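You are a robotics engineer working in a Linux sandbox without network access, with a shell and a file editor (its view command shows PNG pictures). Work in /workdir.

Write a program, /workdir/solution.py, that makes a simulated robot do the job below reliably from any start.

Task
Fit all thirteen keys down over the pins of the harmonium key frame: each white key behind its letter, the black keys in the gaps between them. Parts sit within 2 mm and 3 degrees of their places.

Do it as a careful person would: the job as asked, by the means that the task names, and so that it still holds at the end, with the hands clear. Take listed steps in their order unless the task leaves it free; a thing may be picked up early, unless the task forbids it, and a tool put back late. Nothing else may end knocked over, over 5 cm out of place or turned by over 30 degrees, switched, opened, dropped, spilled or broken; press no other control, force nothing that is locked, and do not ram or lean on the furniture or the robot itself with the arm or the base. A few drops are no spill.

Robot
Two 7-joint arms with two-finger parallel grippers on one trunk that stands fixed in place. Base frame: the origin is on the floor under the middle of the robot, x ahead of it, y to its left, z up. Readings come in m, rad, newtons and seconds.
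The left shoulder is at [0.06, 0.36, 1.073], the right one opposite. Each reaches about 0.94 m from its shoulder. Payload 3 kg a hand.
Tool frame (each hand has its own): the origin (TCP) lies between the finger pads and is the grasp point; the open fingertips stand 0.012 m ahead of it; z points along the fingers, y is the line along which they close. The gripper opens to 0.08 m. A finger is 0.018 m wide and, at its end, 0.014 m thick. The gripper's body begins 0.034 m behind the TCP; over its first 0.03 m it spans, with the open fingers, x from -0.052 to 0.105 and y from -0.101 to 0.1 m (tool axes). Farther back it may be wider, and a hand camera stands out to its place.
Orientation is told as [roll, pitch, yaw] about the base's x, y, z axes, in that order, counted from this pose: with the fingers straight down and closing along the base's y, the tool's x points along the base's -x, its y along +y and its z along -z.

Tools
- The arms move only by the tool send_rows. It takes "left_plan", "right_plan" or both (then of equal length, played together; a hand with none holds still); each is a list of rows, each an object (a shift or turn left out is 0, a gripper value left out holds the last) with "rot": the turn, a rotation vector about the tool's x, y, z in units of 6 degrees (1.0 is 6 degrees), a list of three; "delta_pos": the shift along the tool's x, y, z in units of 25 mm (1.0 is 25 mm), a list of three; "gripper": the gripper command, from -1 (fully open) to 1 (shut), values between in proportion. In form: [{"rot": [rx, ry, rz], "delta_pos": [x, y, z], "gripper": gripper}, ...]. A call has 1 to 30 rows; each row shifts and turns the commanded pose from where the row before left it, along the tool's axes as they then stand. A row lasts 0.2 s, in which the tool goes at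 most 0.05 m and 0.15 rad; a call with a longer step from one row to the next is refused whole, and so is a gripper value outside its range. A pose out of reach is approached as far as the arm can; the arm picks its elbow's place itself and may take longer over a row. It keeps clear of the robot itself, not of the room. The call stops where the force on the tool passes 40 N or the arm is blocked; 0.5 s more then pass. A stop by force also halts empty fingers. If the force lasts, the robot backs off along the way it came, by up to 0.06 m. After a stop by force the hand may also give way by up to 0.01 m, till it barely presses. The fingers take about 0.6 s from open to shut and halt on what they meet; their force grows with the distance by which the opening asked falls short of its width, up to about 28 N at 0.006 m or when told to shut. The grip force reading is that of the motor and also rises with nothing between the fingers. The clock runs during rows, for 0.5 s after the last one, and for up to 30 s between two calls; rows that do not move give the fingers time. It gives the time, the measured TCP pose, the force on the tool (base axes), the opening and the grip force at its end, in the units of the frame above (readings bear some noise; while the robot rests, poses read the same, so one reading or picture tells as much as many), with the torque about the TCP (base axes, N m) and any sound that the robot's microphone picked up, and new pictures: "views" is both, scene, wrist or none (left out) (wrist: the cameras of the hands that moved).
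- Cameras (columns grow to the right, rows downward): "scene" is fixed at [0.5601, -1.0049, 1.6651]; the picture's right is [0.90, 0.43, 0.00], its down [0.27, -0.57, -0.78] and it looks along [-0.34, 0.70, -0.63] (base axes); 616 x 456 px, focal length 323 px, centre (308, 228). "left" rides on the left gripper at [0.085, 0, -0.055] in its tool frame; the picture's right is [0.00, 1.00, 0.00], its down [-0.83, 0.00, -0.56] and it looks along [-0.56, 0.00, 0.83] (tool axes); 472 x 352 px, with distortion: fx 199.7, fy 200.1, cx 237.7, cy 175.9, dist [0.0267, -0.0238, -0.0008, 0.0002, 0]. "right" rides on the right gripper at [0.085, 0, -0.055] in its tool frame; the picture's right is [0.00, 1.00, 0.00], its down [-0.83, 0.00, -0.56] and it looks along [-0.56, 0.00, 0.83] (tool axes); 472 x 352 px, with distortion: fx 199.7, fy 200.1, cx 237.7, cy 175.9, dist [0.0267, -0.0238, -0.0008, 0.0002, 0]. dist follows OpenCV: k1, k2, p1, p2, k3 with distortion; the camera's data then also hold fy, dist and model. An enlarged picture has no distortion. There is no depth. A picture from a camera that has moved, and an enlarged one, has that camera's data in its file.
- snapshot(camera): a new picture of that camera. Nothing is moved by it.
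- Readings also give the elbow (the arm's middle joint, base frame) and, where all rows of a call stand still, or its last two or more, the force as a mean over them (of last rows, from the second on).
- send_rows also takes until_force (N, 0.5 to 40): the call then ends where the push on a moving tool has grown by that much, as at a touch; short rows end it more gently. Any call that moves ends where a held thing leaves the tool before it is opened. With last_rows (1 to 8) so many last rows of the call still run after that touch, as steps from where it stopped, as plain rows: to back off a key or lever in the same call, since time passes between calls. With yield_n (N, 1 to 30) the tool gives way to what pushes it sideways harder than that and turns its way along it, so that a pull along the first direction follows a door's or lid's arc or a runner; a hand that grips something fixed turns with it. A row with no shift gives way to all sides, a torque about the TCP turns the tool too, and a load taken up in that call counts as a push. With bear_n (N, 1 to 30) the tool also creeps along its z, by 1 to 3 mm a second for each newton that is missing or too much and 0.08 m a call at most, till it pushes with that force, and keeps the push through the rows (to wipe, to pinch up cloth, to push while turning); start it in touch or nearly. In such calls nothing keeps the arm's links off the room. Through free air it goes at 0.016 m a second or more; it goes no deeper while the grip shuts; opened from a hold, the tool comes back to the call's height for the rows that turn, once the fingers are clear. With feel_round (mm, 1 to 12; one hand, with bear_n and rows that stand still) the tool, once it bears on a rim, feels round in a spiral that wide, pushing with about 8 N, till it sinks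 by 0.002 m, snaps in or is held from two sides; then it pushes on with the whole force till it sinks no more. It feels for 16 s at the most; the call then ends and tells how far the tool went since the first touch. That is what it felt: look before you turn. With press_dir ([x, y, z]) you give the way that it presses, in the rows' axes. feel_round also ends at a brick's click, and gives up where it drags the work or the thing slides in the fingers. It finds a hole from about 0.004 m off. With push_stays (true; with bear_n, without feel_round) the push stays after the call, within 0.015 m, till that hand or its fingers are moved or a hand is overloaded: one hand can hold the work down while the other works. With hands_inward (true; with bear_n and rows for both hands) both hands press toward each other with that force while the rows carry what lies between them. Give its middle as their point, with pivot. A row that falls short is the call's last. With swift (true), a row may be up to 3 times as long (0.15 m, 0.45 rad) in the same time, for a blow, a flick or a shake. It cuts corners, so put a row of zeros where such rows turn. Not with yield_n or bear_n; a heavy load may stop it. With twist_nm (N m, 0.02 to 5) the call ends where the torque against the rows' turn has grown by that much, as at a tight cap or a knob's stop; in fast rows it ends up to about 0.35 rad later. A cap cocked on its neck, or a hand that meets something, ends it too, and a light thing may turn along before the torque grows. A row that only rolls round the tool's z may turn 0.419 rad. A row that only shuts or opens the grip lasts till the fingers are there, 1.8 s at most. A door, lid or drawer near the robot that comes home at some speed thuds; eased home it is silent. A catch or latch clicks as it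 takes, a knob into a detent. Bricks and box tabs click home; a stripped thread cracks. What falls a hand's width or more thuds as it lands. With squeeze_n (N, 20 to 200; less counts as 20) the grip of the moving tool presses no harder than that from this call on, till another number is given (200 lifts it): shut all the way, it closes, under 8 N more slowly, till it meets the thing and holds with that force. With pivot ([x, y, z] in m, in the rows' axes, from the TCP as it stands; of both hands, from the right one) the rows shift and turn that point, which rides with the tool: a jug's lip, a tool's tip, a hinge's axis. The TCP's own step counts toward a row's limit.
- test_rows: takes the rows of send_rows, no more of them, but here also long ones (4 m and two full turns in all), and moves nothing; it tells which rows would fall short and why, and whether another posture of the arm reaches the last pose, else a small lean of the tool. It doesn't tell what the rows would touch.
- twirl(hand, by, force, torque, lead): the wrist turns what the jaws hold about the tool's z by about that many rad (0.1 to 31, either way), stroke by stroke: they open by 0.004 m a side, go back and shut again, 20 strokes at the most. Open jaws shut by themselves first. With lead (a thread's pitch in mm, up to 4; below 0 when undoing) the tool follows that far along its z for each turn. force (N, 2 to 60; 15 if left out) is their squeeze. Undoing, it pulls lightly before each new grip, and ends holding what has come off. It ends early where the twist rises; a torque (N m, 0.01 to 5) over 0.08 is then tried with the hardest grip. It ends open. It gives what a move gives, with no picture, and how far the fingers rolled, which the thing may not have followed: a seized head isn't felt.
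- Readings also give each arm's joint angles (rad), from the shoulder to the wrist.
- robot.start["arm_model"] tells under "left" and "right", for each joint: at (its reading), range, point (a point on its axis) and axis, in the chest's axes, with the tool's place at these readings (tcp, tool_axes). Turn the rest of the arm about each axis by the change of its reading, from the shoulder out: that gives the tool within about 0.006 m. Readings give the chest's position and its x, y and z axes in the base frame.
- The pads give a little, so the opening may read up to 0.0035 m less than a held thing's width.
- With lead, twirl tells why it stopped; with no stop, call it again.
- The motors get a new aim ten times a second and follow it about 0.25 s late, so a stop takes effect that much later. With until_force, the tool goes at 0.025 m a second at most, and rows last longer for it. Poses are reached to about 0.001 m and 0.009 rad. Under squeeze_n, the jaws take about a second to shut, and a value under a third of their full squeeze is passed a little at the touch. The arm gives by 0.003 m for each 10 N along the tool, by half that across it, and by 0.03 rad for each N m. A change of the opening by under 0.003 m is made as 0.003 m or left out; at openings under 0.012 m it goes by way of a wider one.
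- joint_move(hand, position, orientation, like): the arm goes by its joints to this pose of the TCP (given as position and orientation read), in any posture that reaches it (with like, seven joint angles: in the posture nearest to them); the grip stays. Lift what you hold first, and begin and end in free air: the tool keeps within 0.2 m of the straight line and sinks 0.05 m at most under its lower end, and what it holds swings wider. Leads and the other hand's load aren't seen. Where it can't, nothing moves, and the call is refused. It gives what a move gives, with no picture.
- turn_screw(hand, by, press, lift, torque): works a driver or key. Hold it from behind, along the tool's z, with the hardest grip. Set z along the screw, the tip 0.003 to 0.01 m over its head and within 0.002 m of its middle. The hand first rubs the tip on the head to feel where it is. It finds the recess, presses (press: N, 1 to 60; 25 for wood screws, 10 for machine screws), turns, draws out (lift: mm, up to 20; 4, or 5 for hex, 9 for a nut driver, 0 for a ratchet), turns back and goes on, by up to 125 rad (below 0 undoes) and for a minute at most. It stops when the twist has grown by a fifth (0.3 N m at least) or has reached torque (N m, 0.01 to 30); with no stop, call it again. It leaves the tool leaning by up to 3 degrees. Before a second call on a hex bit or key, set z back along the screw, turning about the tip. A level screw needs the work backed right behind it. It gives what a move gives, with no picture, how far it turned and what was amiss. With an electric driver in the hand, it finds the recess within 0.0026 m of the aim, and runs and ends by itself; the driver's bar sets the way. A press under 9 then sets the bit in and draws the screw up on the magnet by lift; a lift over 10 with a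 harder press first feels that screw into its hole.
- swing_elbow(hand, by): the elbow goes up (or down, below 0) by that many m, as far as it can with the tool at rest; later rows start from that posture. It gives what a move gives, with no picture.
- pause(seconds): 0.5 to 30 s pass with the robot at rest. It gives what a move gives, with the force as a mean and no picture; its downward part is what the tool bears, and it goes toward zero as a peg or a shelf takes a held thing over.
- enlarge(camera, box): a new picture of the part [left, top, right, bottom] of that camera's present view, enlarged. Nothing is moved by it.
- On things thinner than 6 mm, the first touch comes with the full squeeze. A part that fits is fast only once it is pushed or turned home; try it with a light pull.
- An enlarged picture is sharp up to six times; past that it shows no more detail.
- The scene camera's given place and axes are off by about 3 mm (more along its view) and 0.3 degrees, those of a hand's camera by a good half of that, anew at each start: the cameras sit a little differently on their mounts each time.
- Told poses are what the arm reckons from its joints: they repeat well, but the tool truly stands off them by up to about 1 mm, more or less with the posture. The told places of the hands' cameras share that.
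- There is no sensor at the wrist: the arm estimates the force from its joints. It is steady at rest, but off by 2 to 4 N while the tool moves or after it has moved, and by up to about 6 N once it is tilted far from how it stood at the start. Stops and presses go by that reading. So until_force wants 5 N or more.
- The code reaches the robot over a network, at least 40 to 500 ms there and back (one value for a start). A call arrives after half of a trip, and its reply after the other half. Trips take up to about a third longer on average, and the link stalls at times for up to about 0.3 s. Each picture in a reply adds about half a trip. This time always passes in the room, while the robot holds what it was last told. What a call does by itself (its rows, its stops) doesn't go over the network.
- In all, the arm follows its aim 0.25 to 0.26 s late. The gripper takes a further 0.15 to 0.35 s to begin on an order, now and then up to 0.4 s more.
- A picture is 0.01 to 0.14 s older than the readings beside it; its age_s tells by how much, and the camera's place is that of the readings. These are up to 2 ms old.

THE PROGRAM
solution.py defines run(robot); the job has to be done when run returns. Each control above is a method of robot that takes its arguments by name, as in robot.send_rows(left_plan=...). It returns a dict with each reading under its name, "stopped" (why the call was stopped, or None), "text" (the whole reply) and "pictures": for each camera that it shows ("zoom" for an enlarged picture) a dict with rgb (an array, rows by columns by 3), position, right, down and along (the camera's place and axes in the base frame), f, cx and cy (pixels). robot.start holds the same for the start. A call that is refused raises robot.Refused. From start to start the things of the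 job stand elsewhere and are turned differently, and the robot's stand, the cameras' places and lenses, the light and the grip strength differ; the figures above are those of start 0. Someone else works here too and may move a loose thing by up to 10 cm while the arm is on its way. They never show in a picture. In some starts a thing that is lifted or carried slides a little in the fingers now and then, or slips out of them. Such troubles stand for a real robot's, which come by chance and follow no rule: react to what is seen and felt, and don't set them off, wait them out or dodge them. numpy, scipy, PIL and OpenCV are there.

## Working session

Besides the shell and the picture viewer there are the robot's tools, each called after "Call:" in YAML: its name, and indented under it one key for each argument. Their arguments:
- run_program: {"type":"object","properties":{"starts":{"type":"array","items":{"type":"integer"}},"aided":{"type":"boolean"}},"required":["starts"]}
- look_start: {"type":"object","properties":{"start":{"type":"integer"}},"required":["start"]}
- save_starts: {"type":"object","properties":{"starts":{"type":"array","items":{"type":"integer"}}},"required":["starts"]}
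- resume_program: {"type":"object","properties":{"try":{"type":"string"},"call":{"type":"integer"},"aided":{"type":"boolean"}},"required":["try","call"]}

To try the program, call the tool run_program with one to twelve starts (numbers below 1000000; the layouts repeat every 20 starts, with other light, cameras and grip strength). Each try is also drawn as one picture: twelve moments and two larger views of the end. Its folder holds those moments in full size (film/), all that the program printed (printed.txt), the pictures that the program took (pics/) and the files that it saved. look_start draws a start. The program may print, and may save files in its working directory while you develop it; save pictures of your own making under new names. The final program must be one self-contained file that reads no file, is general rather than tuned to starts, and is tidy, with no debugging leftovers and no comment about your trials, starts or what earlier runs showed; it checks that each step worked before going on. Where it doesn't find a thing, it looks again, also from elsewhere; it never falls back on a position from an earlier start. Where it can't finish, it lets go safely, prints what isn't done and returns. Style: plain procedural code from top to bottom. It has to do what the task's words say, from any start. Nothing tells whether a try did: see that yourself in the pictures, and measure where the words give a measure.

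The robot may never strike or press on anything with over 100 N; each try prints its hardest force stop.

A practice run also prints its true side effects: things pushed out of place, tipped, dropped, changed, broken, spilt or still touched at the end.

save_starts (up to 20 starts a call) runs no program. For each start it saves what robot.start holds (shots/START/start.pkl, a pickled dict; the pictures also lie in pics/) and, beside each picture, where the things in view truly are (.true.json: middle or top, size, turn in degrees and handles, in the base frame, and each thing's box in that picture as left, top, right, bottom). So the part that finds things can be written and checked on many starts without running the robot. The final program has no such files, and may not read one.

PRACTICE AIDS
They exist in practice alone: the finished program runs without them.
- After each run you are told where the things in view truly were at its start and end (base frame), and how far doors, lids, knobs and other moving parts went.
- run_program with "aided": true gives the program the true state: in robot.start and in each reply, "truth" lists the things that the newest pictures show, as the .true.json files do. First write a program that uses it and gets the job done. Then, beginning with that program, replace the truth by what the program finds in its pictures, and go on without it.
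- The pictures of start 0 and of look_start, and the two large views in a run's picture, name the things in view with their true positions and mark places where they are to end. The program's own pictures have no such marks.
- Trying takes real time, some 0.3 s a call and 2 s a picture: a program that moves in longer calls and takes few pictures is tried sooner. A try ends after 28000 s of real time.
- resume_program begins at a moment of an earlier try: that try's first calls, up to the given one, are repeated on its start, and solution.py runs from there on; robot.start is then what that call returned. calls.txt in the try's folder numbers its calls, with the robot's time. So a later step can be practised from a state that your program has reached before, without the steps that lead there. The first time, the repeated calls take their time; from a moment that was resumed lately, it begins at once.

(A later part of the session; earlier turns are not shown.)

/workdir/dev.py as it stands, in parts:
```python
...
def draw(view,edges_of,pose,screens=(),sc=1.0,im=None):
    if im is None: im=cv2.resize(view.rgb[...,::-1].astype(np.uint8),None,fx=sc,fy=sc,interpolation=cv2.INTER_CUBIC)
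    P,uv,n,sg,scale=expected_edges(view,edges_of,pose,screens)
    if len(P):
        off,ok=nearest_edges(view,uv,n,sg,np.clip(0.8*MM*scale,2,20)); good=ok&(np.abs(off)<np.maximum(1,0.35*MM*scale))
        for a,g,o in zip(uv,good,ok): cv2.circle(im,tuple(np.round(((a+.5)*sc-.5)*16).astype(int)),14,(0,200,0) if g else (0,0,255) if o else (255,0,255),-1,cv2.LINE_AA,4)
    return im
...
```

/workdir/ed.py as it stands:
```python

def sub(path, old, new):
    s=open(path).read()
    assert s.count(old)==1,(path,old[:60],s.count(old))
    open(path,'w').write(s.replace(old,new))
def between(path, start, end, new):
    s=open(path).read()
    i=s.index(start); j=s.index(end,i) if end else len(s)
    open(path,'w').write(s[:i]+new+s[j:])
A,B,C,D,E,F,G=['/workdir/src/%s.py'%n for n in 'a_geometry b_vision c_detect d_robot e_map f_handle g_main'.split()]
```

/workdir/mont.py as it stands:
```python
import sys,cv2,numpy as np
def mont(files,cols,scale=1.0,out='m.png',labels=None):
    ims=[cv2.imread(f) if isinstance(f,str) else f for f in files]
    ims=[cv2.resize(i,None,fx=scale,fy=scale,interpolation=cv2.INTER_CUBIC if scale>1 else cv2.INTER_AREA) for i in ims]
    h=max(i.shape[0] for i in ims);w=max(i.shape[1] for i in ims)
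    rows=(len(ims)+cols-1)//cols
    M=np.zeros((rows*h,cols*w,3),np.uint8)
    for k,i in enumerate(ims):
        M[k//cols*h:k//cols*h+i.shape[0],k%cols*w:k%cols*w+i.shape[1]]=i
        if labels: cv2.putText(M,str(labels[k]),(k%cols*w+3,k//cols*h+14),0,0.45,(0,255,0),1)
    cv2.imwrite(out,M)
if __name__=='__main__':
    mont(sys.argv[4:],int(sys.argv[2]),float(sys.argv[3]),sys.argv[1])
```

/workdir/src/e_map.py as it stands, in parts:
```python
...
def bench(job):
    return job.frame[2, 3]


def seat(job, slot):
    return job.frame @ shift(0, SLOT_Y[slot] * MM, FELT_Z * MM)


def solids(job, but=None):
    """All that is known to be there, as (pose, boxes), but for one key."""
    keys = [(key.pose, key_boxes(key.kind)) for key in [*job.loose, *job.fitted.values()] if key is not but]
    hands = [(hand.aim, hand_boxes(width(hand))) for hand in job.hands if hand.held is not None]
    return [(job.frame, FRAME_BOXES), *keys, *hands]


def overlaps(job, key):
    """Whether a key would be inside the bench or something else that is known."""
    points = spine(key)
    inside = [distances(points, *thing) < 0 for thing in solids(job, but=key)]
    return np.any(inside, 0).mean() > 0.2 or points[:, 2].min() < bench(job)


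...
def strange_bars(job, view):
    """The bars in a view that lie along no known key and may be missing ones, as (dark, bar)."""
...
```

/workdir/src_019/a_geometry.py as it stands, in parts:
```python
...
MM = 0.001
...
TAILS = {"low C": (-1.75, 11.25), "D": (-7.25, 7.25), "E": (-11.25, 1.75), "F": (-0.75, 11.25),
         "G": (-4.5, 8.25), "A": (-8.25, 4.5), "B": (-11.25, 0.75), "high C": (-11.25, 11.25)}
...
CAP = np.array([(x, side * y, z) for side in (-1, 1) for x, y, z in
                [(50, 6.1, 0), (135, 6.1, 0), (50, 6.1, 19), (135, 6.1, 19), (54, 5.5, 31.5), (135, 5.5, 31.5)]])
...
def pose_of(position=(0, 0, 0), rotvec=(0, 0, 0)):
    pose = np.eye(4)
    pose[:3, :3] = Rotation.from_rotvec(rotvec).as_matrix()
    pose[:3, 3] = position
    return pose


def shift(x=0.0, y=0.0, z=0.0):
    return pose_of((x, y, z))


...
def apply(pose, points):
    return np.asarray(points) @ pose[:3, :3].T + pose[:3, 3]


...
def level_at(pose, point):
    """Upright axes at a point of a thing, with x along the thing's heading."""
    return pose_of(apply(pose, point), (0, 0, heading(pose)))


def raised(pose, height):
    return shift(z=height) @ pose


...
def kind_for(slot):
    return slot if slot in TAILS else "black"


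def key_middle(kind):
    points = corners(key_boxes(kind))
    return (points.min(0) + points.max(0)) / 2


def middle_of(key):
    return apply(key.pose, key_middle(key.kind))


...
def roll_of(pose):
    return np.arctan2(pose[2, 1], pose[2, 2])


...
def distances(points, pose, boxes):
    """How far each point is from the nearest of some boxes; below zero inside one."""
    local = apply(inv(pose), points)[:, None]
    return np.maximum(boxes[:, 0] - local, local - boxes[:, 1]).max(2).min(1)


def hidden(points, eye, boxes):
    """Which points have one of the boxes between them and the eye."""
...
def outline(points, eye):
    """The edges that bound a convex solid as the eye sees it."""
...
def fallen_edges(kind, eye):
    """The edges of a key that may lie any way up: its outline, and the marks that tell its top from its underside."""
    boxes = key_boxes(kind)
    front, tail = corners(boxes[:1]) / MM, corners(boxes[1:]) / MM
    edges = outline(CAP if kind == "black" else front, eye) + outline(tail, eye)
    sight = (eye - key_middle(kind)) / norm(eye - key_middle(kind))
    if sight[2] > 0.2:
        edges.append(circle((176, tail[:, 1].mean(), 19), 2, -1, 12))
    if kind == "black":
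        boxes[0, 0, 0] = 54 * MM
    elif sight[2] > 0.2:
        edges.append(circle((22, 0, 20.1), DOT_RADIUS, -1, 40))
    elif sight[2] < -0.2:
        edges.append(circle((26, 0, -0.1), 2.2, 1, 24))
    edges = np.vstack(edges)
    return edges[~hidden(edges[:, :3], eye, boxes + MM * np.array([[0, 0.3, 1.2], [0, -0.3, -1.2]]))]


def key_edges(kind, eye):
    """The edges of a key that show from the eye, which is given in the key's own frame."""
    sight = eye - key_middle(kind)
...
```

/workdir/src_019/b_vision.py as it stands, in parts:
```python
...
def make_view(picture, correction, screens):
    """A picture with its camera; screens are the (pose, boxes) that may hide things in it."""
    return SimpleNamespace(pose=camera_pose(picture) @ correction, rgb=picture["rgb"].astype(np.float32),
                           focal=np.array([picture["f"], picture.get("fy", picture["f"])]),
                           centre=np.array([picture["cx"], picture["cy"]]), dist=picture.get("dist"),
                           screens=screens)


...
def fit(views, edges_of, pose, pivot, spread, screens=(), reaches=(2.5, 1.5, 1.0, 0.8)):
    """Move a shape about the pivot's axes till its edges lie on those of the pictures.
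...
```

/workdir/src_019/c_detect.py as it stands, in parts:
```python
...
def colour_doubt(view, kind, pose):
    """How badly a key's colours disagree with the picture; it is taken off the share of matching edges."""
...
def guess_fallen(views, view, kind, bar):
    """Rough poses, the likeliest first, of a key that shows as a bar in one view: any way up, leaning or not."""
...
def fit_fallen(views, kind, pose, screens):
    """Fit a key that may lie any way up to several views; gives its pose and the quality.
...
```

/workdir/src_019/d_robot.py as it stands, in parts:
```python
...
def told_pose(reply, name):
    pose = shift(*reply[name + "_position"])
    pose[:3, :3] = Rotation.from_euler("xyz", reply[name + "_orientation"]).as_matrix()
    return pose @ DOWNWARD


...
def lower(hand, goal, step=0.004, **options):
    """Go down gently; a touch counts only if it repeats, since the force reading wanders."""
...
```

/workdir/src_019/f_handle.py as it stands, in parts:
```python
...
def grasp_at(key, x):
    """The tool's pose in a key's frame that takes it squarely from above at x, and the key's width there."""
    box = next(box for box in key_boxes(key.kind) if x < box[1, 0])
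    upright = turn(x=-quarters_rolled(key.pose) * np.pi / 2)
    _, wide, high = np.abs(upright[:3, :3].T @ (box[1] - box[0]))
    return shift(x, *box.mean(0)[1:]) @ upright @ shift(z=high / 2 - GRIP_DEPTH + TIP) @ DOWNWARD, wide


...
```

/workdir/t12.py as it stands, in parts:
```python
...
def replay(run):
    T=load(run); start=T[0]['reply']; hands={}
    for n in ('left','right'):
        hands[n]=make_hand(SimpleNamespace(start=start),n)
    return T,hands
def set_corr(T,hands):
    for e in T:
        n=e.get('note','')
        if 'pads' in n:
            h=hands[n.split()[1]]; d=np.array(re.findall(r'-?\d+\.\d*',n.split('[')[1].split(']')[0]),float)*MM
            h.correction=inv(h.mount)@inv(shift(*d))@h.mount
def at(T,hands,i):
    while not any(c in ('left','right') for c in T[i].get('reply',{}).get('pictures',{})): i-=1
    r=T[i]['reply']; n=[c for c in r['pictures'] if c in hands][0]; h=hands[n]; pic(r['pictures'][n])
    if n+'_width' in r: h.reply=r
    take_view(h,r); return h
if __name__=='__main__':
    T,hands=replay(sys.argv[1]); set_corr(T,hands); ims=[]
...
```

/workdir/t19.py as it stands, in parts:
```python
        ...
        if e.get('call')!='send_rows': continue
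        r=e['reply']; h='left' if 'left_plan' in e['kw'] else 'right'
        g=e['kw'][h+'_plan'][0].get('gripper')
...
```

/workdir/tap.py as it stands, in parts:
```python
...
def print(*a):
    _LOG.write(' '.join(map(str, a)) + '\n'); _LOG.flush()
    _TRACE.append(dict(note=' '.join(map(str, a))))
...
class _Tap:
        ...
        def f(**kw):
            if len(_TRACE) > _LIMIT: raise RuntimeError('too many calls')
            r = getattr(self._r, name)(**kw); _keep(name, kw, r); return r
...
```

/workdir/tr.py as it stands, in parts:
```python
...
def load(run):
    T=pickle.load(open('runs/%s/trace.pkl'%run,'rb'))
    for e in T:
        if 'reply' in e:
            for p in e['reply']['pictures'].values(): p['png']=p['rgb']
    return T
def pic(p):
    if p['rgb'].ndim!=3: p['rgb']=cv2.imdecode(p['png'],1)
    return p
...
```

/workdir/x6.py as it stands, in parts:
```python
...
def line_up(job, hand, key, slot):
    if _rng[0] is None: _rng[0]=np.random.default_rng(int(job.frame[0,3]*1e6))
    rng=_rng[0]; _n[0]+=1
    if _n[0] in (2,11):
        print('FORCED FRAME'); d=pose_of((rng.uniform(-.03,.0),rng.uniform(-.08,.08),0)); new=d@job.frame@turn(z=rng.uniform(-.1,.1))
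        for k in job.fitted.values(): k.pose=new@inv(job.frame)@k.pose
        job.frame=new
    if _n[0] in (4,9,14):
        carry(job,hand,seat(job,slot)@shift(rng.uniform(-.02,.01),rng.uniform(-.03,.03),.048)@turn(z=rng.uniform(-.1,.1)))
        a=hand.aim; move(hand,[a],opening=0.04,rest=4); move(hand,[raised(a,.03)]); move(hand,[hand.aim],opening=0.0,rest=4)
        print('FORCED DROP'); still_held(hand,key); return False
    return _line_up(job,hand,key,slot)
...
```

View /workdir/v/a.png

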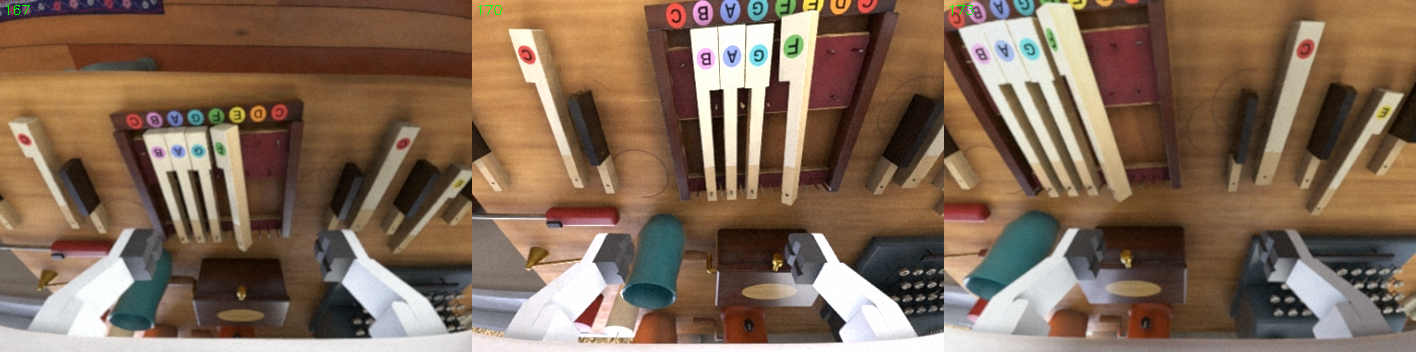

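```bash
cd /workdir && cat dev.py && cat > t20.py <<'E'
from t12 import *
import time
def truth_frame(T):
    for e in T:
        for t in e.get('reply',{}).get('truth') or []:
            if 'frame' in t['name']:
                return pose_of((t['centre'][0],t['centre'][1],0.8),(0,0,np.radians(t['yaw']+90)))@shift(-0.087)
def cases(run):
    T,hands=replay(run); set_corr(T,hands); frame=truth_frame(T); fitted=[]
    for i,e in enumerate(T):
        n=e.get('note','')
        if n.startswith('STEP'): m=re.match(r'STEP (low C|high C|\w+) (low C|high C|[\w#]+)',n); kind,slot=m.groups()
        if n.strip().startswith('seated') and float(n.split()[-1])>0.7: fitted.append(slot)
        if 'FORCED DROP' in n:
            job=SimpleNamespace(hands=list(hands.values()),frame=frame,loose=[],fitted={},lain=[],failed=[])
            for s in fitted: job.fitted[s]=SimpleNamespace(kind=kind_for(s),pose=seat(job,s))
            j=i-1
            while 'reply' not in T[j] or not T[j]['reply'].get('left_width'): j-=1
            hn='left' if 'left_plan' in T[j]['kw'] else 'right'
            k=j
            while T[k]['reply'].get(hn+'_width',0)<0.03: k-=1
            tool=told_pose(T[k]['reply'],hn)
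            x=[int(e['note'].split()[2]) for e in T[:i] if 'plan x' in e.get('note','')][-1]*MM
            key=SimpleNamespace(kind=kind,pose=np.eye(4)); key.pose=raised(tool,0.03)@inv(grasp_at(key,x)[0])
            pairs=[]; j=i
            while len(pairs)<3:
                j+=1; r=T[j].get('reply',{})
                if any(c in hands for c in r.get('pictures',{})):
                    h=at(T,hands,j); z=T[j+1].get('reply',{}).get('pictures',{}).get('zoom')
                    pairs.append((h.view,make_view(pic(z),h.correction,h.view.screens) if z else h.view))
                    tr=[t for t in r.get('truth') or [] if 'key' in t['name'] and 'frame' not in t['name'] and 'type' not in t['name'] and t['centre'][2]>0.83 and (kind=='black')==('black' in t['name']) and (kind=='black' or kind.lower()+' key' in t['name'])]
            yield i,job,key,pairs,tr
if __name__=='__main__':
  for run in ('019_start0','019_start21','019_start108'):
    for i,job,key,pairs,tr in cases(run):
        print(run,i,key.kind,list(job.fitted),np.round(middle_of(key),3),[(t['centre'],t['yaw'],t.get('tilt')) for t in tr])
        for w,c in pairs: print('   bars',[(d,np.round(b[:2,3],3).tolist()) for d,b in strange_bars(job,w) if d==(key.kind=='black') and norm(b[:2,3]-middle_of(key)[:2])<.11])
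        views=[c for _,c in pairs]; t0=time.time()
        for w,c in pairs:
            bar=level_at(key.pose,key_middle(key.kind)); bar[2,3]=bench(job)+0.03
            poses=[p for p in guess_fallen(views,c,key.kind,bar) if not overlaps(job,SimpleNamespace(kind=key.kind,pose=p))]
            fits=[fit_fallen(views,key.kind,p,solids(job)) for p in poses[:8]]
            if fits:
                p,q=max(fits,key=lambda f:f[1]); print('   hint',round(q,2),np.round(apply(p,key_middle(key.kind)),3),round(np.degrees(roll_of(p))),round(time.time()-t0))
E
python3 t20.py
```

```text
import glob,os
os.chdir('/workdir')
exec(''.join(open(f).read() for f in sorted(glob.glob('/workdir/src/*.py'))))
from tr import load,pic
from mont import mont
np.set_printoptions(precision=2,suppress=True,linewidth=200)
def tool_of(r,h):
    T=shift(*r[h+'_position']); T[:3,:3]=Rotation.from_euler('xyz',r[h+'_orientation']).as_matrix()@DOWNWARD[:3,:3]; return T
def draw(view,edges_of,pose,screens=(),sc=1.0,im=None):
    if im is None: im=cv2.resize(view.rgb[...,::-1].astype(np.uint8),None,fx=sc,fy=sc,interpolation=cv2.INTER_CUBIC)
    P,uv,n,sg,scale=expected_edges(view,edges_of,pose,screens)
    if len(P):
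        off,ok=nearest_edges(view,uv,n,sg,np.clip(0.8*MM*scale,2,20)); good=ok&(np.abs(off)<np.maximum(1,0.35*MM*scale))
        for a,g,o in zip(uv,good,ok): cv2.circle(im,tuple(np.round(((a+.5)*sc-.5)*16).astype(int)),14,(0,200,0) if g else (0,0,255) if o else (255,0,255),-1,cv2.LINE_AA,4)
    return im
def truth_pose(t):
    dx=0.0865 if 'frame' in t['name'] else 0.120 if 'black' in t['name'] else 0.0945
    return pose_of([*t['centre'][:2],0.8],[0,0,np.radians(t['yaw']+90)])@shift(-dx)
def kind_of(t):
    n=t['name']
    if n=='black key': return 'black'
    if n.startswith('white ') and n.endswith(' key'):
        n=n[6:-4]; return n[:-1]+n[-1].upper()
019_start0 162 F ['A', 'B', 'G'] [ 0.61 -0.06  0.95] [([0.611, -0.055, 0.86], -90.0, 2)]
   bars [(False, [0.635, -0.119]), (False, [0.532, -0.06]), (False, [0.679, 0.002]), (False, [0.533, -0.088])]
   bars [(False, [0.622, -0.029])]
   bars [(False, [0.63, -0.07])]
   hint 0.77 [ 0.61 -0.06  0.86] 1 3
   hint 0.77 [ 0.61 -0.06  0.86] 1 7
   hint 0.77 [ 0.61 -0.06  0.86] 1 10
019_start0 417 black ['A', 'B', 'G', 'high C', 'E', 'D', 'low C'] [ 0.64 -0.12  0.95] [([0.637, -0.118, 0.863], -91.0, 0)]
   bars [(True, [0.669, -0.119]), (True, [0.675, -0.151]), (True, [0.651, -0.027]), (True, [0.539, -0.094])]
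   bars [(True, [0.656, -0.09])]
   bars [(True, [0.665, -0.152])]
   hint 0.98 [ 0.64 -0.12  0.86] 0 2
   hint 0.98 [ 0.64 -0.12  0.86] 0 4
   hint 0.62 [ 0.64 -0.12  0.86] -179 6
019_start0 566 black ['A', 'B', 'G', 'high C', 'E', 'D', 'low C', 'A#', 'C#'] [ 0.61 -0.06  0.95] [([0.631, -0.096, 0.843], -92.0, 0), ([0.608, -0.066, 0.861], -85.0, 40), ([0.634, 0.028, 0.843], -91.0, 0)]
   bars [(True, [0.644, 0.045]), (True, [0.504, -0.062]), (True, [0.651, -0.066]), (True, [0.532, -0.122])]
   bars [(True, [0.564, -0.007])]
   bars [(True, [0.624, -0.117])]
   hint 0.46 [ 0.61 -0.06  0.86] -40 2
   hint 0.74 [ 0.61 -0.07  0.86] -43 4
   hint 0.49 [ 0.64 -0.05  0.85] 137 7
019_start21 164 F ['A', 'B', 'G'] [0.61 0.04 0.95] [([0.605, 0.031, 0.851], -80.0, 40)]
   bars [(False, [0.637, -0.07]), (False, [0.635, -0.04]), (False, [0.64, 0.034])]
   bars [(False, [0.638, 0.049])]
   bars [(False, [0.628, 0.023])]
   hint 0.59 [0.61 0.03 0.85] 41 2
   hint 0.59 [0.61 0.03 0.85] 41 5
   hint 0.59 [0.61 0.03 0.85] 41 7
019_start21 415 D ['A', 'B', 'G', 'high C', 'low C'] [0.6  0.05 0.95] [([0.598, 0.043, 0.869], -80.0, 36)]
   bars [(False, [0.678, 0.038]), (False, [0.533, 0.063]), (False, [0.568, 0.067]), (False, [0.637, 0.063])]
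   bars [(False, [0.595, 0.108]), (False, [0.587, 0.059]), (False, [0.516, 0.075]), (False, [0.675, 0.041]), (False, [0.535, 0.079])]
   bars [(False, [0.622, 0.008]), (False, [0.601, 0.045])]
   hint 0.42 [0.6  0.04 0.86] -176 3
   hint 0.56 [0.6  0.04 0.87] 123 7
   hint 0.46 [0.6  0.04 0.86] 39 10
019_start108 206 high C ['low C'] [ 0.63 -0.    0.95] [([0.63, 0.011, 0.851], 98.0, 45)]
   bars [(False, [0.614, 0.105]), (False, [0.689, 0.016]), (False, [0.568, 0.061]), (False, [0.579, 0.009])]
   bars [(False, [0.684, 0.031])]
   bars [(False, [0.615, 0.105]), (False, [0.659, 0.001]), (False, [0.58, 0.063])]
   hint 0.6 [0.68 0.01 0.85] -136 3
   hint 0.69 [0.63 0.01 0.85] -136 5
   hint 0.78 [0.63 0.01 0.85] 44 8
019_start108 523 B ['low C'] [ 0.64 -0.02  0.95] [([0.64, -0.017, 0.854], 97.0, 39)]
   bars [(False, [0.612, 0.071]), (False, [0.618, -0.011]), (False, [0.598, 0.031]), (False, [0.686, 0.052]), (False, [0.74, -0.005]), (False, [0.539, -0.048]), (False, [0.725, 0.022])]
   bars [(False, [0.626, 0.006]), (False, [0.654, 0.038])]
   bars [(False, [0.618, 0.073]), (False, [0.613, -0.027]), (False, [0.584, 0.001]), (False, [0.733, -0.022]), (False, [0.67, 0.049])]
   hint 0.84 [ 0.64 -0.02  0.85] 39 3
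   hint 0.84 [ 0.64 -0.02  0.85] 39 6
   hint 0.84 [ 0.64 -0.02  0.85] 39 9
019_start108 1270 D ['low C'] [ 0.64 -0.15  0.95] []
   bars [(False, [0.621, -0.237])]
   bars [(False, [0.647, -0.234])]
   bars [(False, [0.645, -0.159])]
   hint 0.25 [ 0.64 -0.16  0.85] 42 3
   hint 0.39 [ 0.64 -0.15  0.86] -84 5
```

```bash
cd /workdir && cat > t21.py <<'E'
from t20 import *
i,job,key,pairs,tr=next(cases('019_start21'))
views=[c for _,c in pairs]
bar=level_at(key.pose,key_middle(key.kind)); bar[2,3]=bench(job)+0.03
poses=guess_fallen(views,views[0],key.kind,bar)
fits=[fit_fallen(views,key.kind,p,solids(job)) for p in poses[:8]]
print([round(q,2) for p,q in fits])
p,q=max(fits,key=lambda f:f[1])
print(fit(views,partial(fallen_edges,'F'),p,p,[1e-5]*6,solids(job),[0.8])[1],[colour_doubt(v,'F',p) for v in views],apply(p,key_middle('F')),np.degrees(roll_of(p)))
mont([draw(v,partial(fallen_edges,'F'),p,solids(job),sc=1.3) for v in views],3,1,'v/a.png')
E
python3 t21.py
```

```text
[0.59, 0.35, 0.36, 0.45, 0.39, 0.42, 0.32, np.float64(0.29)]
0.7087628865979382 [0.0, 0.0, 0.0] [0.61 0.03 0.85] 41.28483131486081
```

View /workdir/v/a.png

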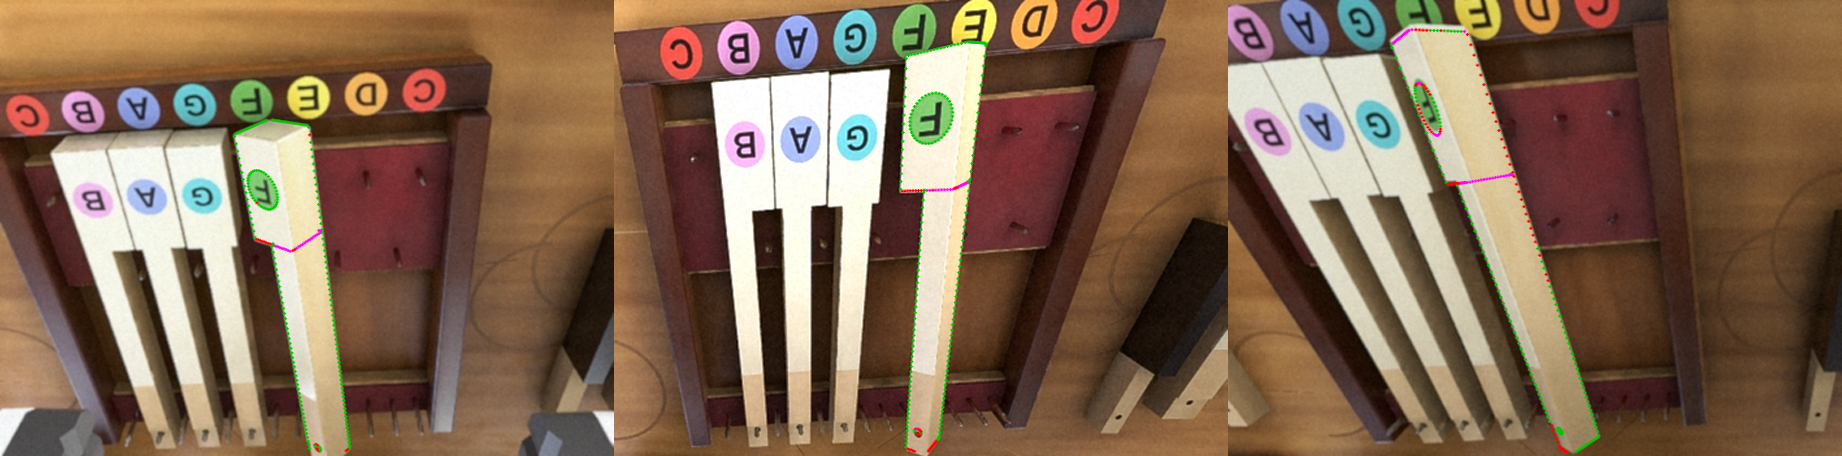

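```bash
cd /workdir && for f in fall.py t17.py t18.py; do echo "## $f"; cat $f; done
```

```text
## fall.py
def along_sight(eye, pose, rises):
    """The poses of a bar that look the same from the eye, with its two ends raised by pairs of heights."""
    ends = apply(pose, [(-0.07, 0, 0), (0.07, 0, 0)])
    ends = ends + (eye - ends) / (eye - ends)[:, 2:] * np.asarray(rises)[..., None]
    way = (ends[:, 1] - ends[:, 0]) / norm(ends[:, 1] - ends[:, 0], axis=1)[:, None]
    poses = np.tile(pose, (len(ends), 1, 1))
    poses[:, :3, :3] = Rotation.from_rotvec(np.cross(pose[:3, 0], way)).as_matrix() @ pose[:3, :3]
    poses[:, :3, 3] = ends.mean(1)
    return poses


def fit_fallen(views, view, kind, bar, screens=()):
    """The pose and quality of a key, lying any way up and leaning or not, that a bar in one of the views may be."""
    edges_of, to_key = partial(fallen_edges, kind), shift(*-key_middle(kind))
    rises = list(itertools.product(np.arange(-0.016, 0.045, 0.004), repeat=2))
    guesses = []
    for flip, roll in itertools.product((0, np.pi), np.arange(8) * np.pi / 4):
        axis = bar @ shift(z=0.02) @ turn(z=flip)
        pose, _ = search([view], edges_of, axis @ turn(x=roll) @ to_key, axis, (0.064, 0.009, 0, 0, 0, 0.08), 3 * MM, screens)
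        pose, _ = best_of(views, edges_of, pose, along_sight(view.pose[:3, 3], pose @ inv(to_key), rises) @ to_key, 2.5 * MM, screens)
        guesses.append(search(views, edges_of, pose, pose @ inv(to_key), (0.03, 0, 0, 0, 0, 0), 2 * MM, screens))
    fits = []
    for pose, _ in sorted(guesses, key=lambda guess: -guess[1])[:8]:
        fits.append(fit(views, edges_of, pose, pose @ inv(to_key), (0.01, 0.01, 0.01, 0.3, 0.1, 0.1), screens, (5, 4, 3, 2, 1.5, 1, 0.8)))
    return fits
## t17.py
from t12 import *
import pickle
def cases(run):
    T,hands=replay(run); set_corr(T,hands); out=[]
    for i,e in enumerate(T):
        n=e.get('note','')
        if 'spotted' in n and 'fallen' in T[i-1].get('note',''):
            m=re.match(r'\s*spotted (low C|high C|\w+) \[(.*)\] (\S+) roll (\S+) pitch (\S+)',n); kind=m.group(1)
            mid=np.array(m.group(2).split(),float); yaw,roll,pitch=np.radians([float(m.group(k)) for k in (3,4,5)])
            pose=pose_of(mid,(0,0,yaw))@turn(y=-pitch)@turn(x=roll)@shift(*-key_middle(kind))
            views=[];j=i;z=None
            while len(views)<3:
                j-=1; p=T[j].get('reply',{}).get('pictures',{})
                if 'zoom' in p: z=p['zoom']
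                elif p:
                    h=at(T,hands,j); views.append(make_view(pic(z),h.correction,h.view.screens) if z else h.view); z=None
            out.append((run,kind,pose,views,float(T[i-1]['note'].split()[-1])))
    return out
if __name__=='__main__':
    out=[c for r in ('016_start0','016_start21','016_start44') for c in cases(r)]
    pickle.dump(out,open('fallcases.pkl','wb'))
## t18.py
from dev import *
import pickle
S=pickle.load(open('fallcases.pkl','rb')); C=pickle.load(open('drops.pkl','rb')); P=pickle.load(open('dropfits.pkl','rb'))
S+=[('d%d'%i,c.kind,p,c.zoom,0) for i,(c,p) in enumerate(zip(C,P)) if i not in (44,28)]
def ends(kind,eye):
    e=fallen_edges(kind,eye); return e[np.abs(e[:,3])<0.9]
R=[]
for run,kind,pose,views,q0 in S:
    p,q=fit(views,partial(fallen_edges,kind),pose,pose@shift(*key_middle(kind)),(0.01,0.01,0.01,0.3,0.1,0.1),(),(2,1.5,1,0.8))
    _,qe=fit(views,partial(ends,kind),p,p,[1e-5]*6,(),(0.8,))
    false=run=='016_start0' and kind=='A' and q0<0.85
    R.append((false,q,qe,kind,run))
for f in (True,False):
    print('FALSE' if f else 'TRUE',' '.join('%.2f/%.2f'%(q,qe) for ff,q,qe,k,r in sorted(R,key=lambda r:r[2]) if ff==f)[:420])
```

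```bash
cd /workdir && python3 t18.py && python3 - <<'E'
exec(open('ed.py').read())
sub(A,'''    edges = outline(CAP if kind == "black" else front, eye) + outline(tail, eye)
    sight''','''    edges = outline(CAP if kind == "black" else front, eye) + outline(tail, eye)
    sight''')
sub(A,'''    edges = np.vstack(edges)
    return edges[~hidden(edges[:, :3], eye, boxes + MM * np.array([[0, 0.3, 1.2], [0, -0.3, -1.2]]))]
''','''    edges = np.vstack(edges)
    if kind != "black":
        joint = MM * np.array([[[47.9, TAILS[kind][0] - 0.1, -1], [48.1, TAILS[kind][1] + 0.1, 21]]])
        edges = edges[distances(edges[:, :3], np.eye(4), joint) > 0]
    return edges[~hidden(edges[:, :3], eye, boxes + MM * np.array([[0, 0.3, 1.2], [0, -0.3, -1.2]]))]
''')
E
python3 t18.py; python3 t20.py | grep -v bars
```

```text
FALSE 0.72/0.00 0.70/0.06 0.67/0.06 0.62/0.12 0.59/0.12 0.64/0.13 0.65/0.18 0.63/0.24 0.65/0.25 0.64/0.28 0.67/0.28 0.75/0.31 0.67/0.36 0.65/0.38 0.66/0.44 0.59/0.50 0.60/0.51 0.56/0.53 0.56/0.56 0.61/0.57 0.63/0.58 0.64/0.58 0.54/0.69 0.58/0.81
TRUE 0.66/0.58 0.62/0.59 0.71/0.61 0.71/0.62 0.78/0.62 0.56/0.63 0.75/0.64 0.73/0.65 0.71/0.65 0.73/0.65 0.76/0.66 0.82/0.68 0.82/0.68 0.82/0.70 0.82/0.70 0.80/0.70 0.73/0.70 0.83/0.72 0.87/0.73 0.83/0.73 0.80/0.73 0.85/0.74 0.74/0.75 0.85/0.75 0.81/0.76 0.81/0.76 0.81/0.76 0.78/0.77 0.73/0.78 0.80/0.78 0.82/0.79 0.89/0.79 0.76/0.79 0.83/0.80 0.84/0.81 0.80/0.82 0.89/0.82 0.85/0.83 0.88/0.83 0.88/0.83 0.83/0.83 0.90/0.83 
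FALSE 0.72/0.00 0.72/0.00 0.69/0.05 0.70/0.06 0.62/0.12 0.64/0.13 0.68/0.13 0.66/0.16 0.68/0.19 0.75/0.22 0.66/0.26 0.75/0.26 0.65/0.33 0.67/0.36 0.67/0.38 0.59/0.50 0.60/0.51 0.56/0.53 0.56/0.56 0.61/0.57 0.63/0.58 0.64/0.58 0.54/0.69 0.58/0.81
TRUE 0.66/0.58 0.73/0.59 0.71/0.62 0.56/0.63 0.73/0.65 0.74/0.65 0.78/0.70 0.73/0.70 0.76/0.71 0.67/0.71 0.79/0.72 0.74/0.75 0.85/0.75 0.85/0.75 0.83/0.76 0.78/0.77 0.76/0.79 0.82/0.79 0.88/0.80 0.88/0.80 0.83/0.80 0.88/0.81 0.89/0.82 0.89/0.82 0.85/0.83 0.82/0.83 0.84/0.83 0.84/0.83 0.78/0.83 0.86/0.84 0.88/0.84 0.85/0.84 0.75/0.84 0.86/0.84 0.91/0.85 0.83/0.85 0.82/0.85 0.88/0.85 0.94/0.86 0.86/0.86 0.90/0.87 0.87/0.88 
019_start0 162 F ['A', 'B', 'G'] [ 0.61 -0.06  0.95] [([0.611, -0.055, 0.86], -90.0, 2)]
   hint 0.81 [ 0.61 -0.06  0.86] 1 3
   hint 0.81 [ 0.61 -0.06  0.86] 1 5
   hint 0.81 [ 0.61 -0.06  0.86] 1 8
019_start0 417 black ['A', 'B', 'G', 'high C', 'E', 'D', 'low C'] [ 0.64 -0.12  0.95] [([0.637, -0.118, 0.863], -91.0, 0)]
   hint 0.98 [ 0.64 -0.12  0.86] 0 2
   hint 0.98 [ 0.64 -0.12  0.86] 0 4
   hint 0.62 [ 0.64 -0.12  0.86] -179 6
019_start0 566 black ['A', 'B', 'G', 'high C', 'E', 'D', 'low C', 'A#', 'C#'] [ 0.61 -0.06  0.95] [([0.631, -0.096, 0.843], -92.0, 0), ([0.608, -0.066, 0.861], -85.0, 40), ([0.634, 0.028, 0.843], -91.0, 0)]
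   hint 0.46 [ 0.61 -0.06  0.86] -40 2
   hint 0.74 [ 0.61 -0.07  0.86] -43 5
   hint 0.49 [ 0.64 -0.05  0.85] 137 7
019_start21 164 F ['A', 'B', 'G'] [0.61 0.04 0.95] [([0.605, 0.031, 0.851], -80.0, 40)]
   hint 0.72 [0.61 0.03 0.85] 41 2
   hint 0.72 [0.61 0.03 0.85] 41 5
   hint 0.72 [0.61 0.03 0.85] 41 7
019_start21 415 D ['A', 'B', 'G', 'high C', 'low C'] [0.6  0.05 0.95] [([0.598, 0.043, 0.869], -80.0, 36)]
   hint 0.43 [0.6  0.04 0.86] -176 3
   hint 0.56 [0.6  0.04 0.87] 123 5
   hint 0.47 [0.6  0.04 0.86] 39 7
019_start108 206 high C ['low C'] [ 0.63 -0.    0.95] [([0.63, 0.011, 0.851], 98.0, 45)]
   hint 0.46 [0.63 0.01 0.84] 48 2
   hint 0.86 [0.63 0.01 0.85] -136 6
   hint 0.9 [0.63 0.01 0.85] 44 9
019_start108 523 B ['low C'] [ 0.64 -0.02  0.95] [([0.64, -0.017, 0.854], 97.0, 39)]
   hint 0.83 [ 0.64 -0.02  0.85] 39 2
   hint 0.83 [ 0.64 -0.02  0.85] 39 5
   hint 0.83 [ 0.64 -0.02  0.85] 39 8
019_start108 1270 D ['low C'] [ 0.64 -0.15  0.95] []
   hint 0.28 [ 0.64 -0.16  0.86] 48 4
   hint 0.35 [ 0.64 -0.15  0.86] 126 6
```

```bash
cd /workdir && N=400 python3 summ.py 019 | sed -n '/019_start108/,/019_start21/p' | sed -n '72,190p' | grep -v "fallen\|check" | cut -c1-135
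```

```text
  spotted A [0.635 0.073 0.812] 1 roll 0 pitch 0 fails 0
  spotted B [ 0.64 -0.016 0.853] -177 roll 39 pitch 5 fails 0
  spotted high C [0.631 0.016 0.851] 179 roll 90 pitch 9 fails 1
  STEP B None right [ 0.637 -0.359] q 0 t 1337.8
  DRAG [ 0.001 -0.024 0. ]
      short right None [-0.4 -1.6 -7. 2.9 2.9 -1.5] [-0.2, 2.6, 8.5]
      short right None [ 0.2 1.2 4.9 -5. -5. 0. ] [0.7, -1.2, 0.0]
  spotted B [ 0.64 -0.036 0.85 ] -177 roll -53 pitch 2 fails 0
  STEP A None left [0.577 0.061] q 0 t 1416.7
    plan x 138 gap -0.0 margin 8
      short left row 8 (left hand): F changed by as much [ -0.1 0.1 -27.5 -0. -1.5 1.7] [0.0, 1.2, -1.1]
      short left row 3 (left hand): F changed by as much [ -0. -0.1 -27.3 -0. -1.5 1.7] [0.7, 1.3, 0.9]
  spotted A [0.638 0.075 0.81 ] 1 roll 0 pitch 0 fails 1
  STEP G None left [0.637 0.116] q 0 t 1481.7
    held [ 0.1 0. -0.1 -0. -1.3 0. ] [0.64, 0.64] 0.0121
  STEP G G left None q 0 t 1535.2
    plan x 126 gap -0.5 margin 8
    frame left [ -2.9 -0.5 -1.1 0.7 -0. -57.9] 0.71 0.19
    frame right [ -3.7 -2. 1.1 0.1 0. -14.1] 0.12 0.18
      short right row 20 (left hand): F passed its limit [ -5.9 -20.8 1.4 -33. 0.3 -17. ] [1.2, -1.5, -0.6]
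      short left row 5 (left hand): F passed its limit a [ 194.8 324.3 -185.8 124.9 -13.2 -39.8] [2.5, 0.5, -3.3]
      short right None [ 14. -15.8 -5.1 14.1 -2.7 47. ] [2.6, 0.8, 0.8]
  POSTURE right [0.023, -0.511, -0.269, 2.545, -0.162, 1.093, -0.091]
  STEP high C high C left None q 1 t 1802.3
    confirm high C [-5.1 1.7 0.3 -0.2 -0.8 6.6] 0.83 35.7
    held [-7.9 0. 0.8 -0. 18.3 0. ] [0.69, 0.82] 0.0192
FORCED FRAME
    frame left [-3.8 -5.6 -0.1 0.1 0. 62.4] 0.13 0.58
      short right row 19 (right hand): F passed its limit [ -0.6 -38.4 -0.7 -4. -2. 2. ] [1.7, -0.8, 0.4]
      short left row 5 (right hand): F passed its limit [ 135.8 312.8 -188.7 104.6 4.6 -1.1] [3.5, 0.3, -2.7]
      short left None [ 0.9 4. 0.6 -7.4 -10. -2.9] [-1.8, -0.3, 1.7]
      short right None [ -1.3 -14.9 10.7 -4. 2. 15. ] [1.8, 1.9, -0.3]
  POSTURE right [-0.079, -0.431, -0.175, 2.531, -0.08, 1.04, -0.18]
  STEP E E left None q 0 t 2140.8
    frame left [ 8.5 -1.8 -1.5 0.6 -0. -25.7] 0.14 0.43
      short right row 20 (left hand): F passed its limit [ -7.2 -21.8 -2.7 -37. -1.8 -12. ] [2.2, -1.1, 0.7]
      short left None [ -2.1 9.6 -1.6 49.2 9.3 -36.7] [1.8, 2.2, -1.0]
      short right None [ 2.9 -1.5 -10.3 9. -4. 2. ] [0.8, 0.3, 1.0]
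  POSTURE right [-0.066, -0.478, -0.15, 2.519, -0.087, 1.094, -0.157]
  spotted E [0.615 0.422 0.81 ] 0 roll 0 pitch 0 fails 1
  POSTURE left [1.264, -1.356, -1.061, 2.417, -1.04, 1.728, 0.639]
  STEP A None left [0.613 0.101] q 0 t 2515.2
    plan x 4 gap 0.9 margin 8
      short left row 8 (left hand): F changed by as much [ 0. 0.2 -26.4 -2. -0.1 -2.5] [2.4, 1.8, 0.8]
      short left row 3 (left hand): F changed by as much [ 0.2 0.2 -26.5 -2. -0.1 -2.5] [1.1, -0.1, -0.3]
  spotted A [0.638 0.075 0.81 ] 1 roll 0 pitch 0 fails 2
  STEP D D right None q 0 t 2782.7
    frame right [ -4.8 -8.8 -2.4 -0. 0. -33.5] 0.12 0.52
    frame left [ -6.6 0.6 -2.4 2. -0. -34.2] 0.21 0.19
      short left row 16 (right hand): F passed its limit [-2.5 37.5 -3.1 12. 0. 2. ] [1.9, 2.9, 3.2]
      short left None [ 3.1 1.2 -7.4 -14. 0.1 -8. ] [1.1, 0.8, -1.0]
  spotted D [ 0.612 -0.32 0.81 ] 0 roll 0 pitch 0 fails 1
  spotted G [0.711 0.043 0.841] -178 roll -177 pitch 4 fails 0
  STEP G G left None q 2 t 3137.4
    confirm G [ 5.2 3.8 2. 1.3 1.6 -26.2] 0.46 41.5
  spotted G [0.634 0.059 0.813] 2 roll 173 pitch -4 fails 0
  STEP D D right None q 0 t 3371.0
FORCED DROP
  SLIPPED OUT [ 0.648 -0.152 0.93 ]
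  spotted D [ 0.649 -0.234 0.811] -174 roll 0 pitch 0 fails 0
  STEP D D right None q 0 t 3534.5
    confirm D [-1. -1.7 1.6 -0. 6.7 0.2] 0.79 -0.6
    plan x 62 gap 1.6 margin 8
      short right row 7 (right hand): F changed by as muc [ -0.2 0.2 -32.2 4. -0.5 0.6] [0.8, 1.2, -0.8]
      short right row 3 (right hand): F changed by as muc [ -0.1 1.3 -29.2 4. 4.5 3.6] [1.5, 0.5, -0.4]
  spotted D [ 0.65 -0.234 0.811] -174 roll -180 pitch 1 fails 1
  STEP B None right [ 0.613 -0.319] q 3 t 3736.2
    confirm B [-0.3 -1.3 -0.7 0.4 3. 1.1] 0.65 38.5
      short right row 8 (right hand): F changed by as muc [ 0.5 -0. -3.7 -0.2 -6.6 2. ] [0.9, 0.6, 2.0]
      short right row 3 (right hand): F changed by as muc [ 0.4 0.1 -3.5 -0.2 -6.6 2. ] [0.4, 0.8, -0.9]
  STEP B B right None q 3 t 3836.5
    confirm B [-1.1 -5.6 -4.3 -0. -1.5 5.5] 0.66 20.5
  BAD GRIP 0.0112
  spotted B [ 0.612 -0.319 0.81 ] 0 roll 0 pitch 0 fails 1
  File "solution.py", line 1390, in run
  File "solution.py", line 1360, in run
  File "solution.py", line 865, in survey
  File "solution.py", line 829, in examine
```

```bash
cd /workdir && python3 - <<'E'
from tr import *
for run in ('019_start108','018_start108'):
    T=load(run); print(run, np.round(T[0]['reply']['arm_model']['left']['range'],2).tolist())
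    i0=[i for i,e in enumerate(T) if 'STEP F F' in e.get('note','')][-1]
    for i in range(i0,i0+16):
        e=T[i]
        if 'note' in e: print(i,e['note'][:110])
        elif 'left_plan' in e['kw']:
            r=e['reply']; print(i,len(e['kw']['left_plan']),r['left_position'],r['left_orientation'],r['left_joint angles'],r['left_elbow'])
E
```

```text
019_start108 [[-2.86, 2.86], [-1.73, 1.73], [-2.86, 2.86], [0.1, 3.04], [-2.86, 2.86], [-0.58, 3.12], [-3.65, 2.08]]
311 STEP F F left None q 0 t 688.3
312 10 [0.624, 0.2912, 0.8845] [-0.005, 0.005, 0.011] [2.032, -1.147, -1.735, 2.053, -1.244, 1.243, 0.862] [0.263, 0.5872, 1.1909]
313     confirm F [-0.3 -0.5  0.5  0.1 -2.2 -1.4] 0.99 -0.8
314     plan x 82 gap 11.6 margin 8
315 3 [0.6239, 0.2913, 0.8795] [-0.005, 0.005, 0.011] [2.035, -1.15, -1.745, 2.053, -1.251, 1.236, 0.864] [0.264, 0.587, 1.189]
316 13 [0.6232, 0.2913, 0.8243] [0.0, -0.002, 0.011] [2.08, -1.19, -1.857, 2.046, -1.34, 1.155, 0.892] [0.2771, 0.5848, 1.1691]
317 5 [0.6232, 0.2914, 0.8244] [0.0, 0.0, 0.011] [2.08, -1.19, -1.857, 2.047, -1.34, 1.157, 0.892] [0.276, 0.5852, 1.1691]
318     held  [-0.4 -0.   0.6 -0.  -1.7  0. ] [0.99, 0.99] 0.0115
319 6 [0.6235, 0.2916, 0.8992] [0.0, 0.0, 0.011] [2.019, -1.121, -1.71, 2.056, -1.222, 1.251, 0.857] [0.2591, 0.5862, 1.1998]
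320     held  [ 0.1  0.  -0.  -0.   0.5  0. ] [0.92, 0.9] 0.0115
321 30 [0.6486, -0.0265, 0.9724] [-0.004, 0.0, -2.424] [2.859, -1.312, -1.593, 1.415, -1.311, 1.593, -1.292] [0.3771, 0.3661, 1.152]
322 3 [0.6479, -0.027, 0.947] [-0.005, -0.002, -2.431] [2.854, -1.337, -1.623, 1.436, -1.33, 1.555, -1.29] [0.379, 0.3681, 1.142]
323       short left None [   3.   -77.5  -49.2    4.6   -4.5 -591.3] [0.9, 1.5, -1.1]
018_start108 [[-2.86, 2.86], [-1.73, 1.73], [-2.86, 2.86], [0.1, 3.04], [-2.86, 2.86], [-0.58, 3.12], [-3.65, 2.08]]
599 STEP F F left None q 2 t 943.4
600 10 [0.6258, 0.3858, 0.8857] [-0.002, -0.002, 0.0] [-0.908, 0.501, 0.874, 2.135, -0.565, 0.752, 0.335] [0.232, 0.4769, 1.325]
601     confirm F [-1.1 -0.9  1.6  0.2  0.1  3. ] 1.0 18.4
602     plan x 82 gap 6.4 margin 8
603 3 [0.6255, 0.3867, 0.8593] [-0.002, -0.002, 0.0] [-0.862, 0.55, 0.815, 2.133, -0.618, 0.71, 0.368] [0.2441, 0.483, 1.3132]
604 9 [0.6256, 0.3868, 0.8243] [-0.002, -0.002, 0.0] [-0.817, 0.625, 0.754, 2.115, -0.702, 0.665, 0.421] [0.261, 0.4918, 1.2941]
605 5 [0.6256, 0.3868, 0.8242] [-0.002, -0.002, 0.0] [-0.817, 0.625, 0.754, 2.115, -0.702, 0.665, 0.421] [0.261, 0.4918, 1.2941]
606     held  [-0.1 -0.1 -0.1  0.   0.9  0. ] [0.94, 0.94] 0.0115
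607 6 [0.6251, 0.3867, 0.8988] [-0.002, -0.002, 0.0] [-0.923, 0.468, 0.892, 2.138, -0.525, 0.768, 0.309] [0.2251, 0.4719, 1.3319]
608     held  [ 0.  -0.   0.  -0.  -0.6  0. ] [0.95, 0.95] 0.0115
609 21 [0.634, 0.2487, 0.9806] [0.0, 0.003, -1.567] [-0.951, 0.583, 1.265, 2.004, -0.656, 1.047, -0.942] [0.237, 0.4732, 1.3231]
610     held  [ 0.  -0.  -0.  -0.   0.9  0. ] [0.91, 0.92] 0.0115
614     helper 0.0121 [6.6, -0.2, 1.0] [0.028, 0.881, 0.675, 1.606, 1.628, 0.881, 0.625]
```

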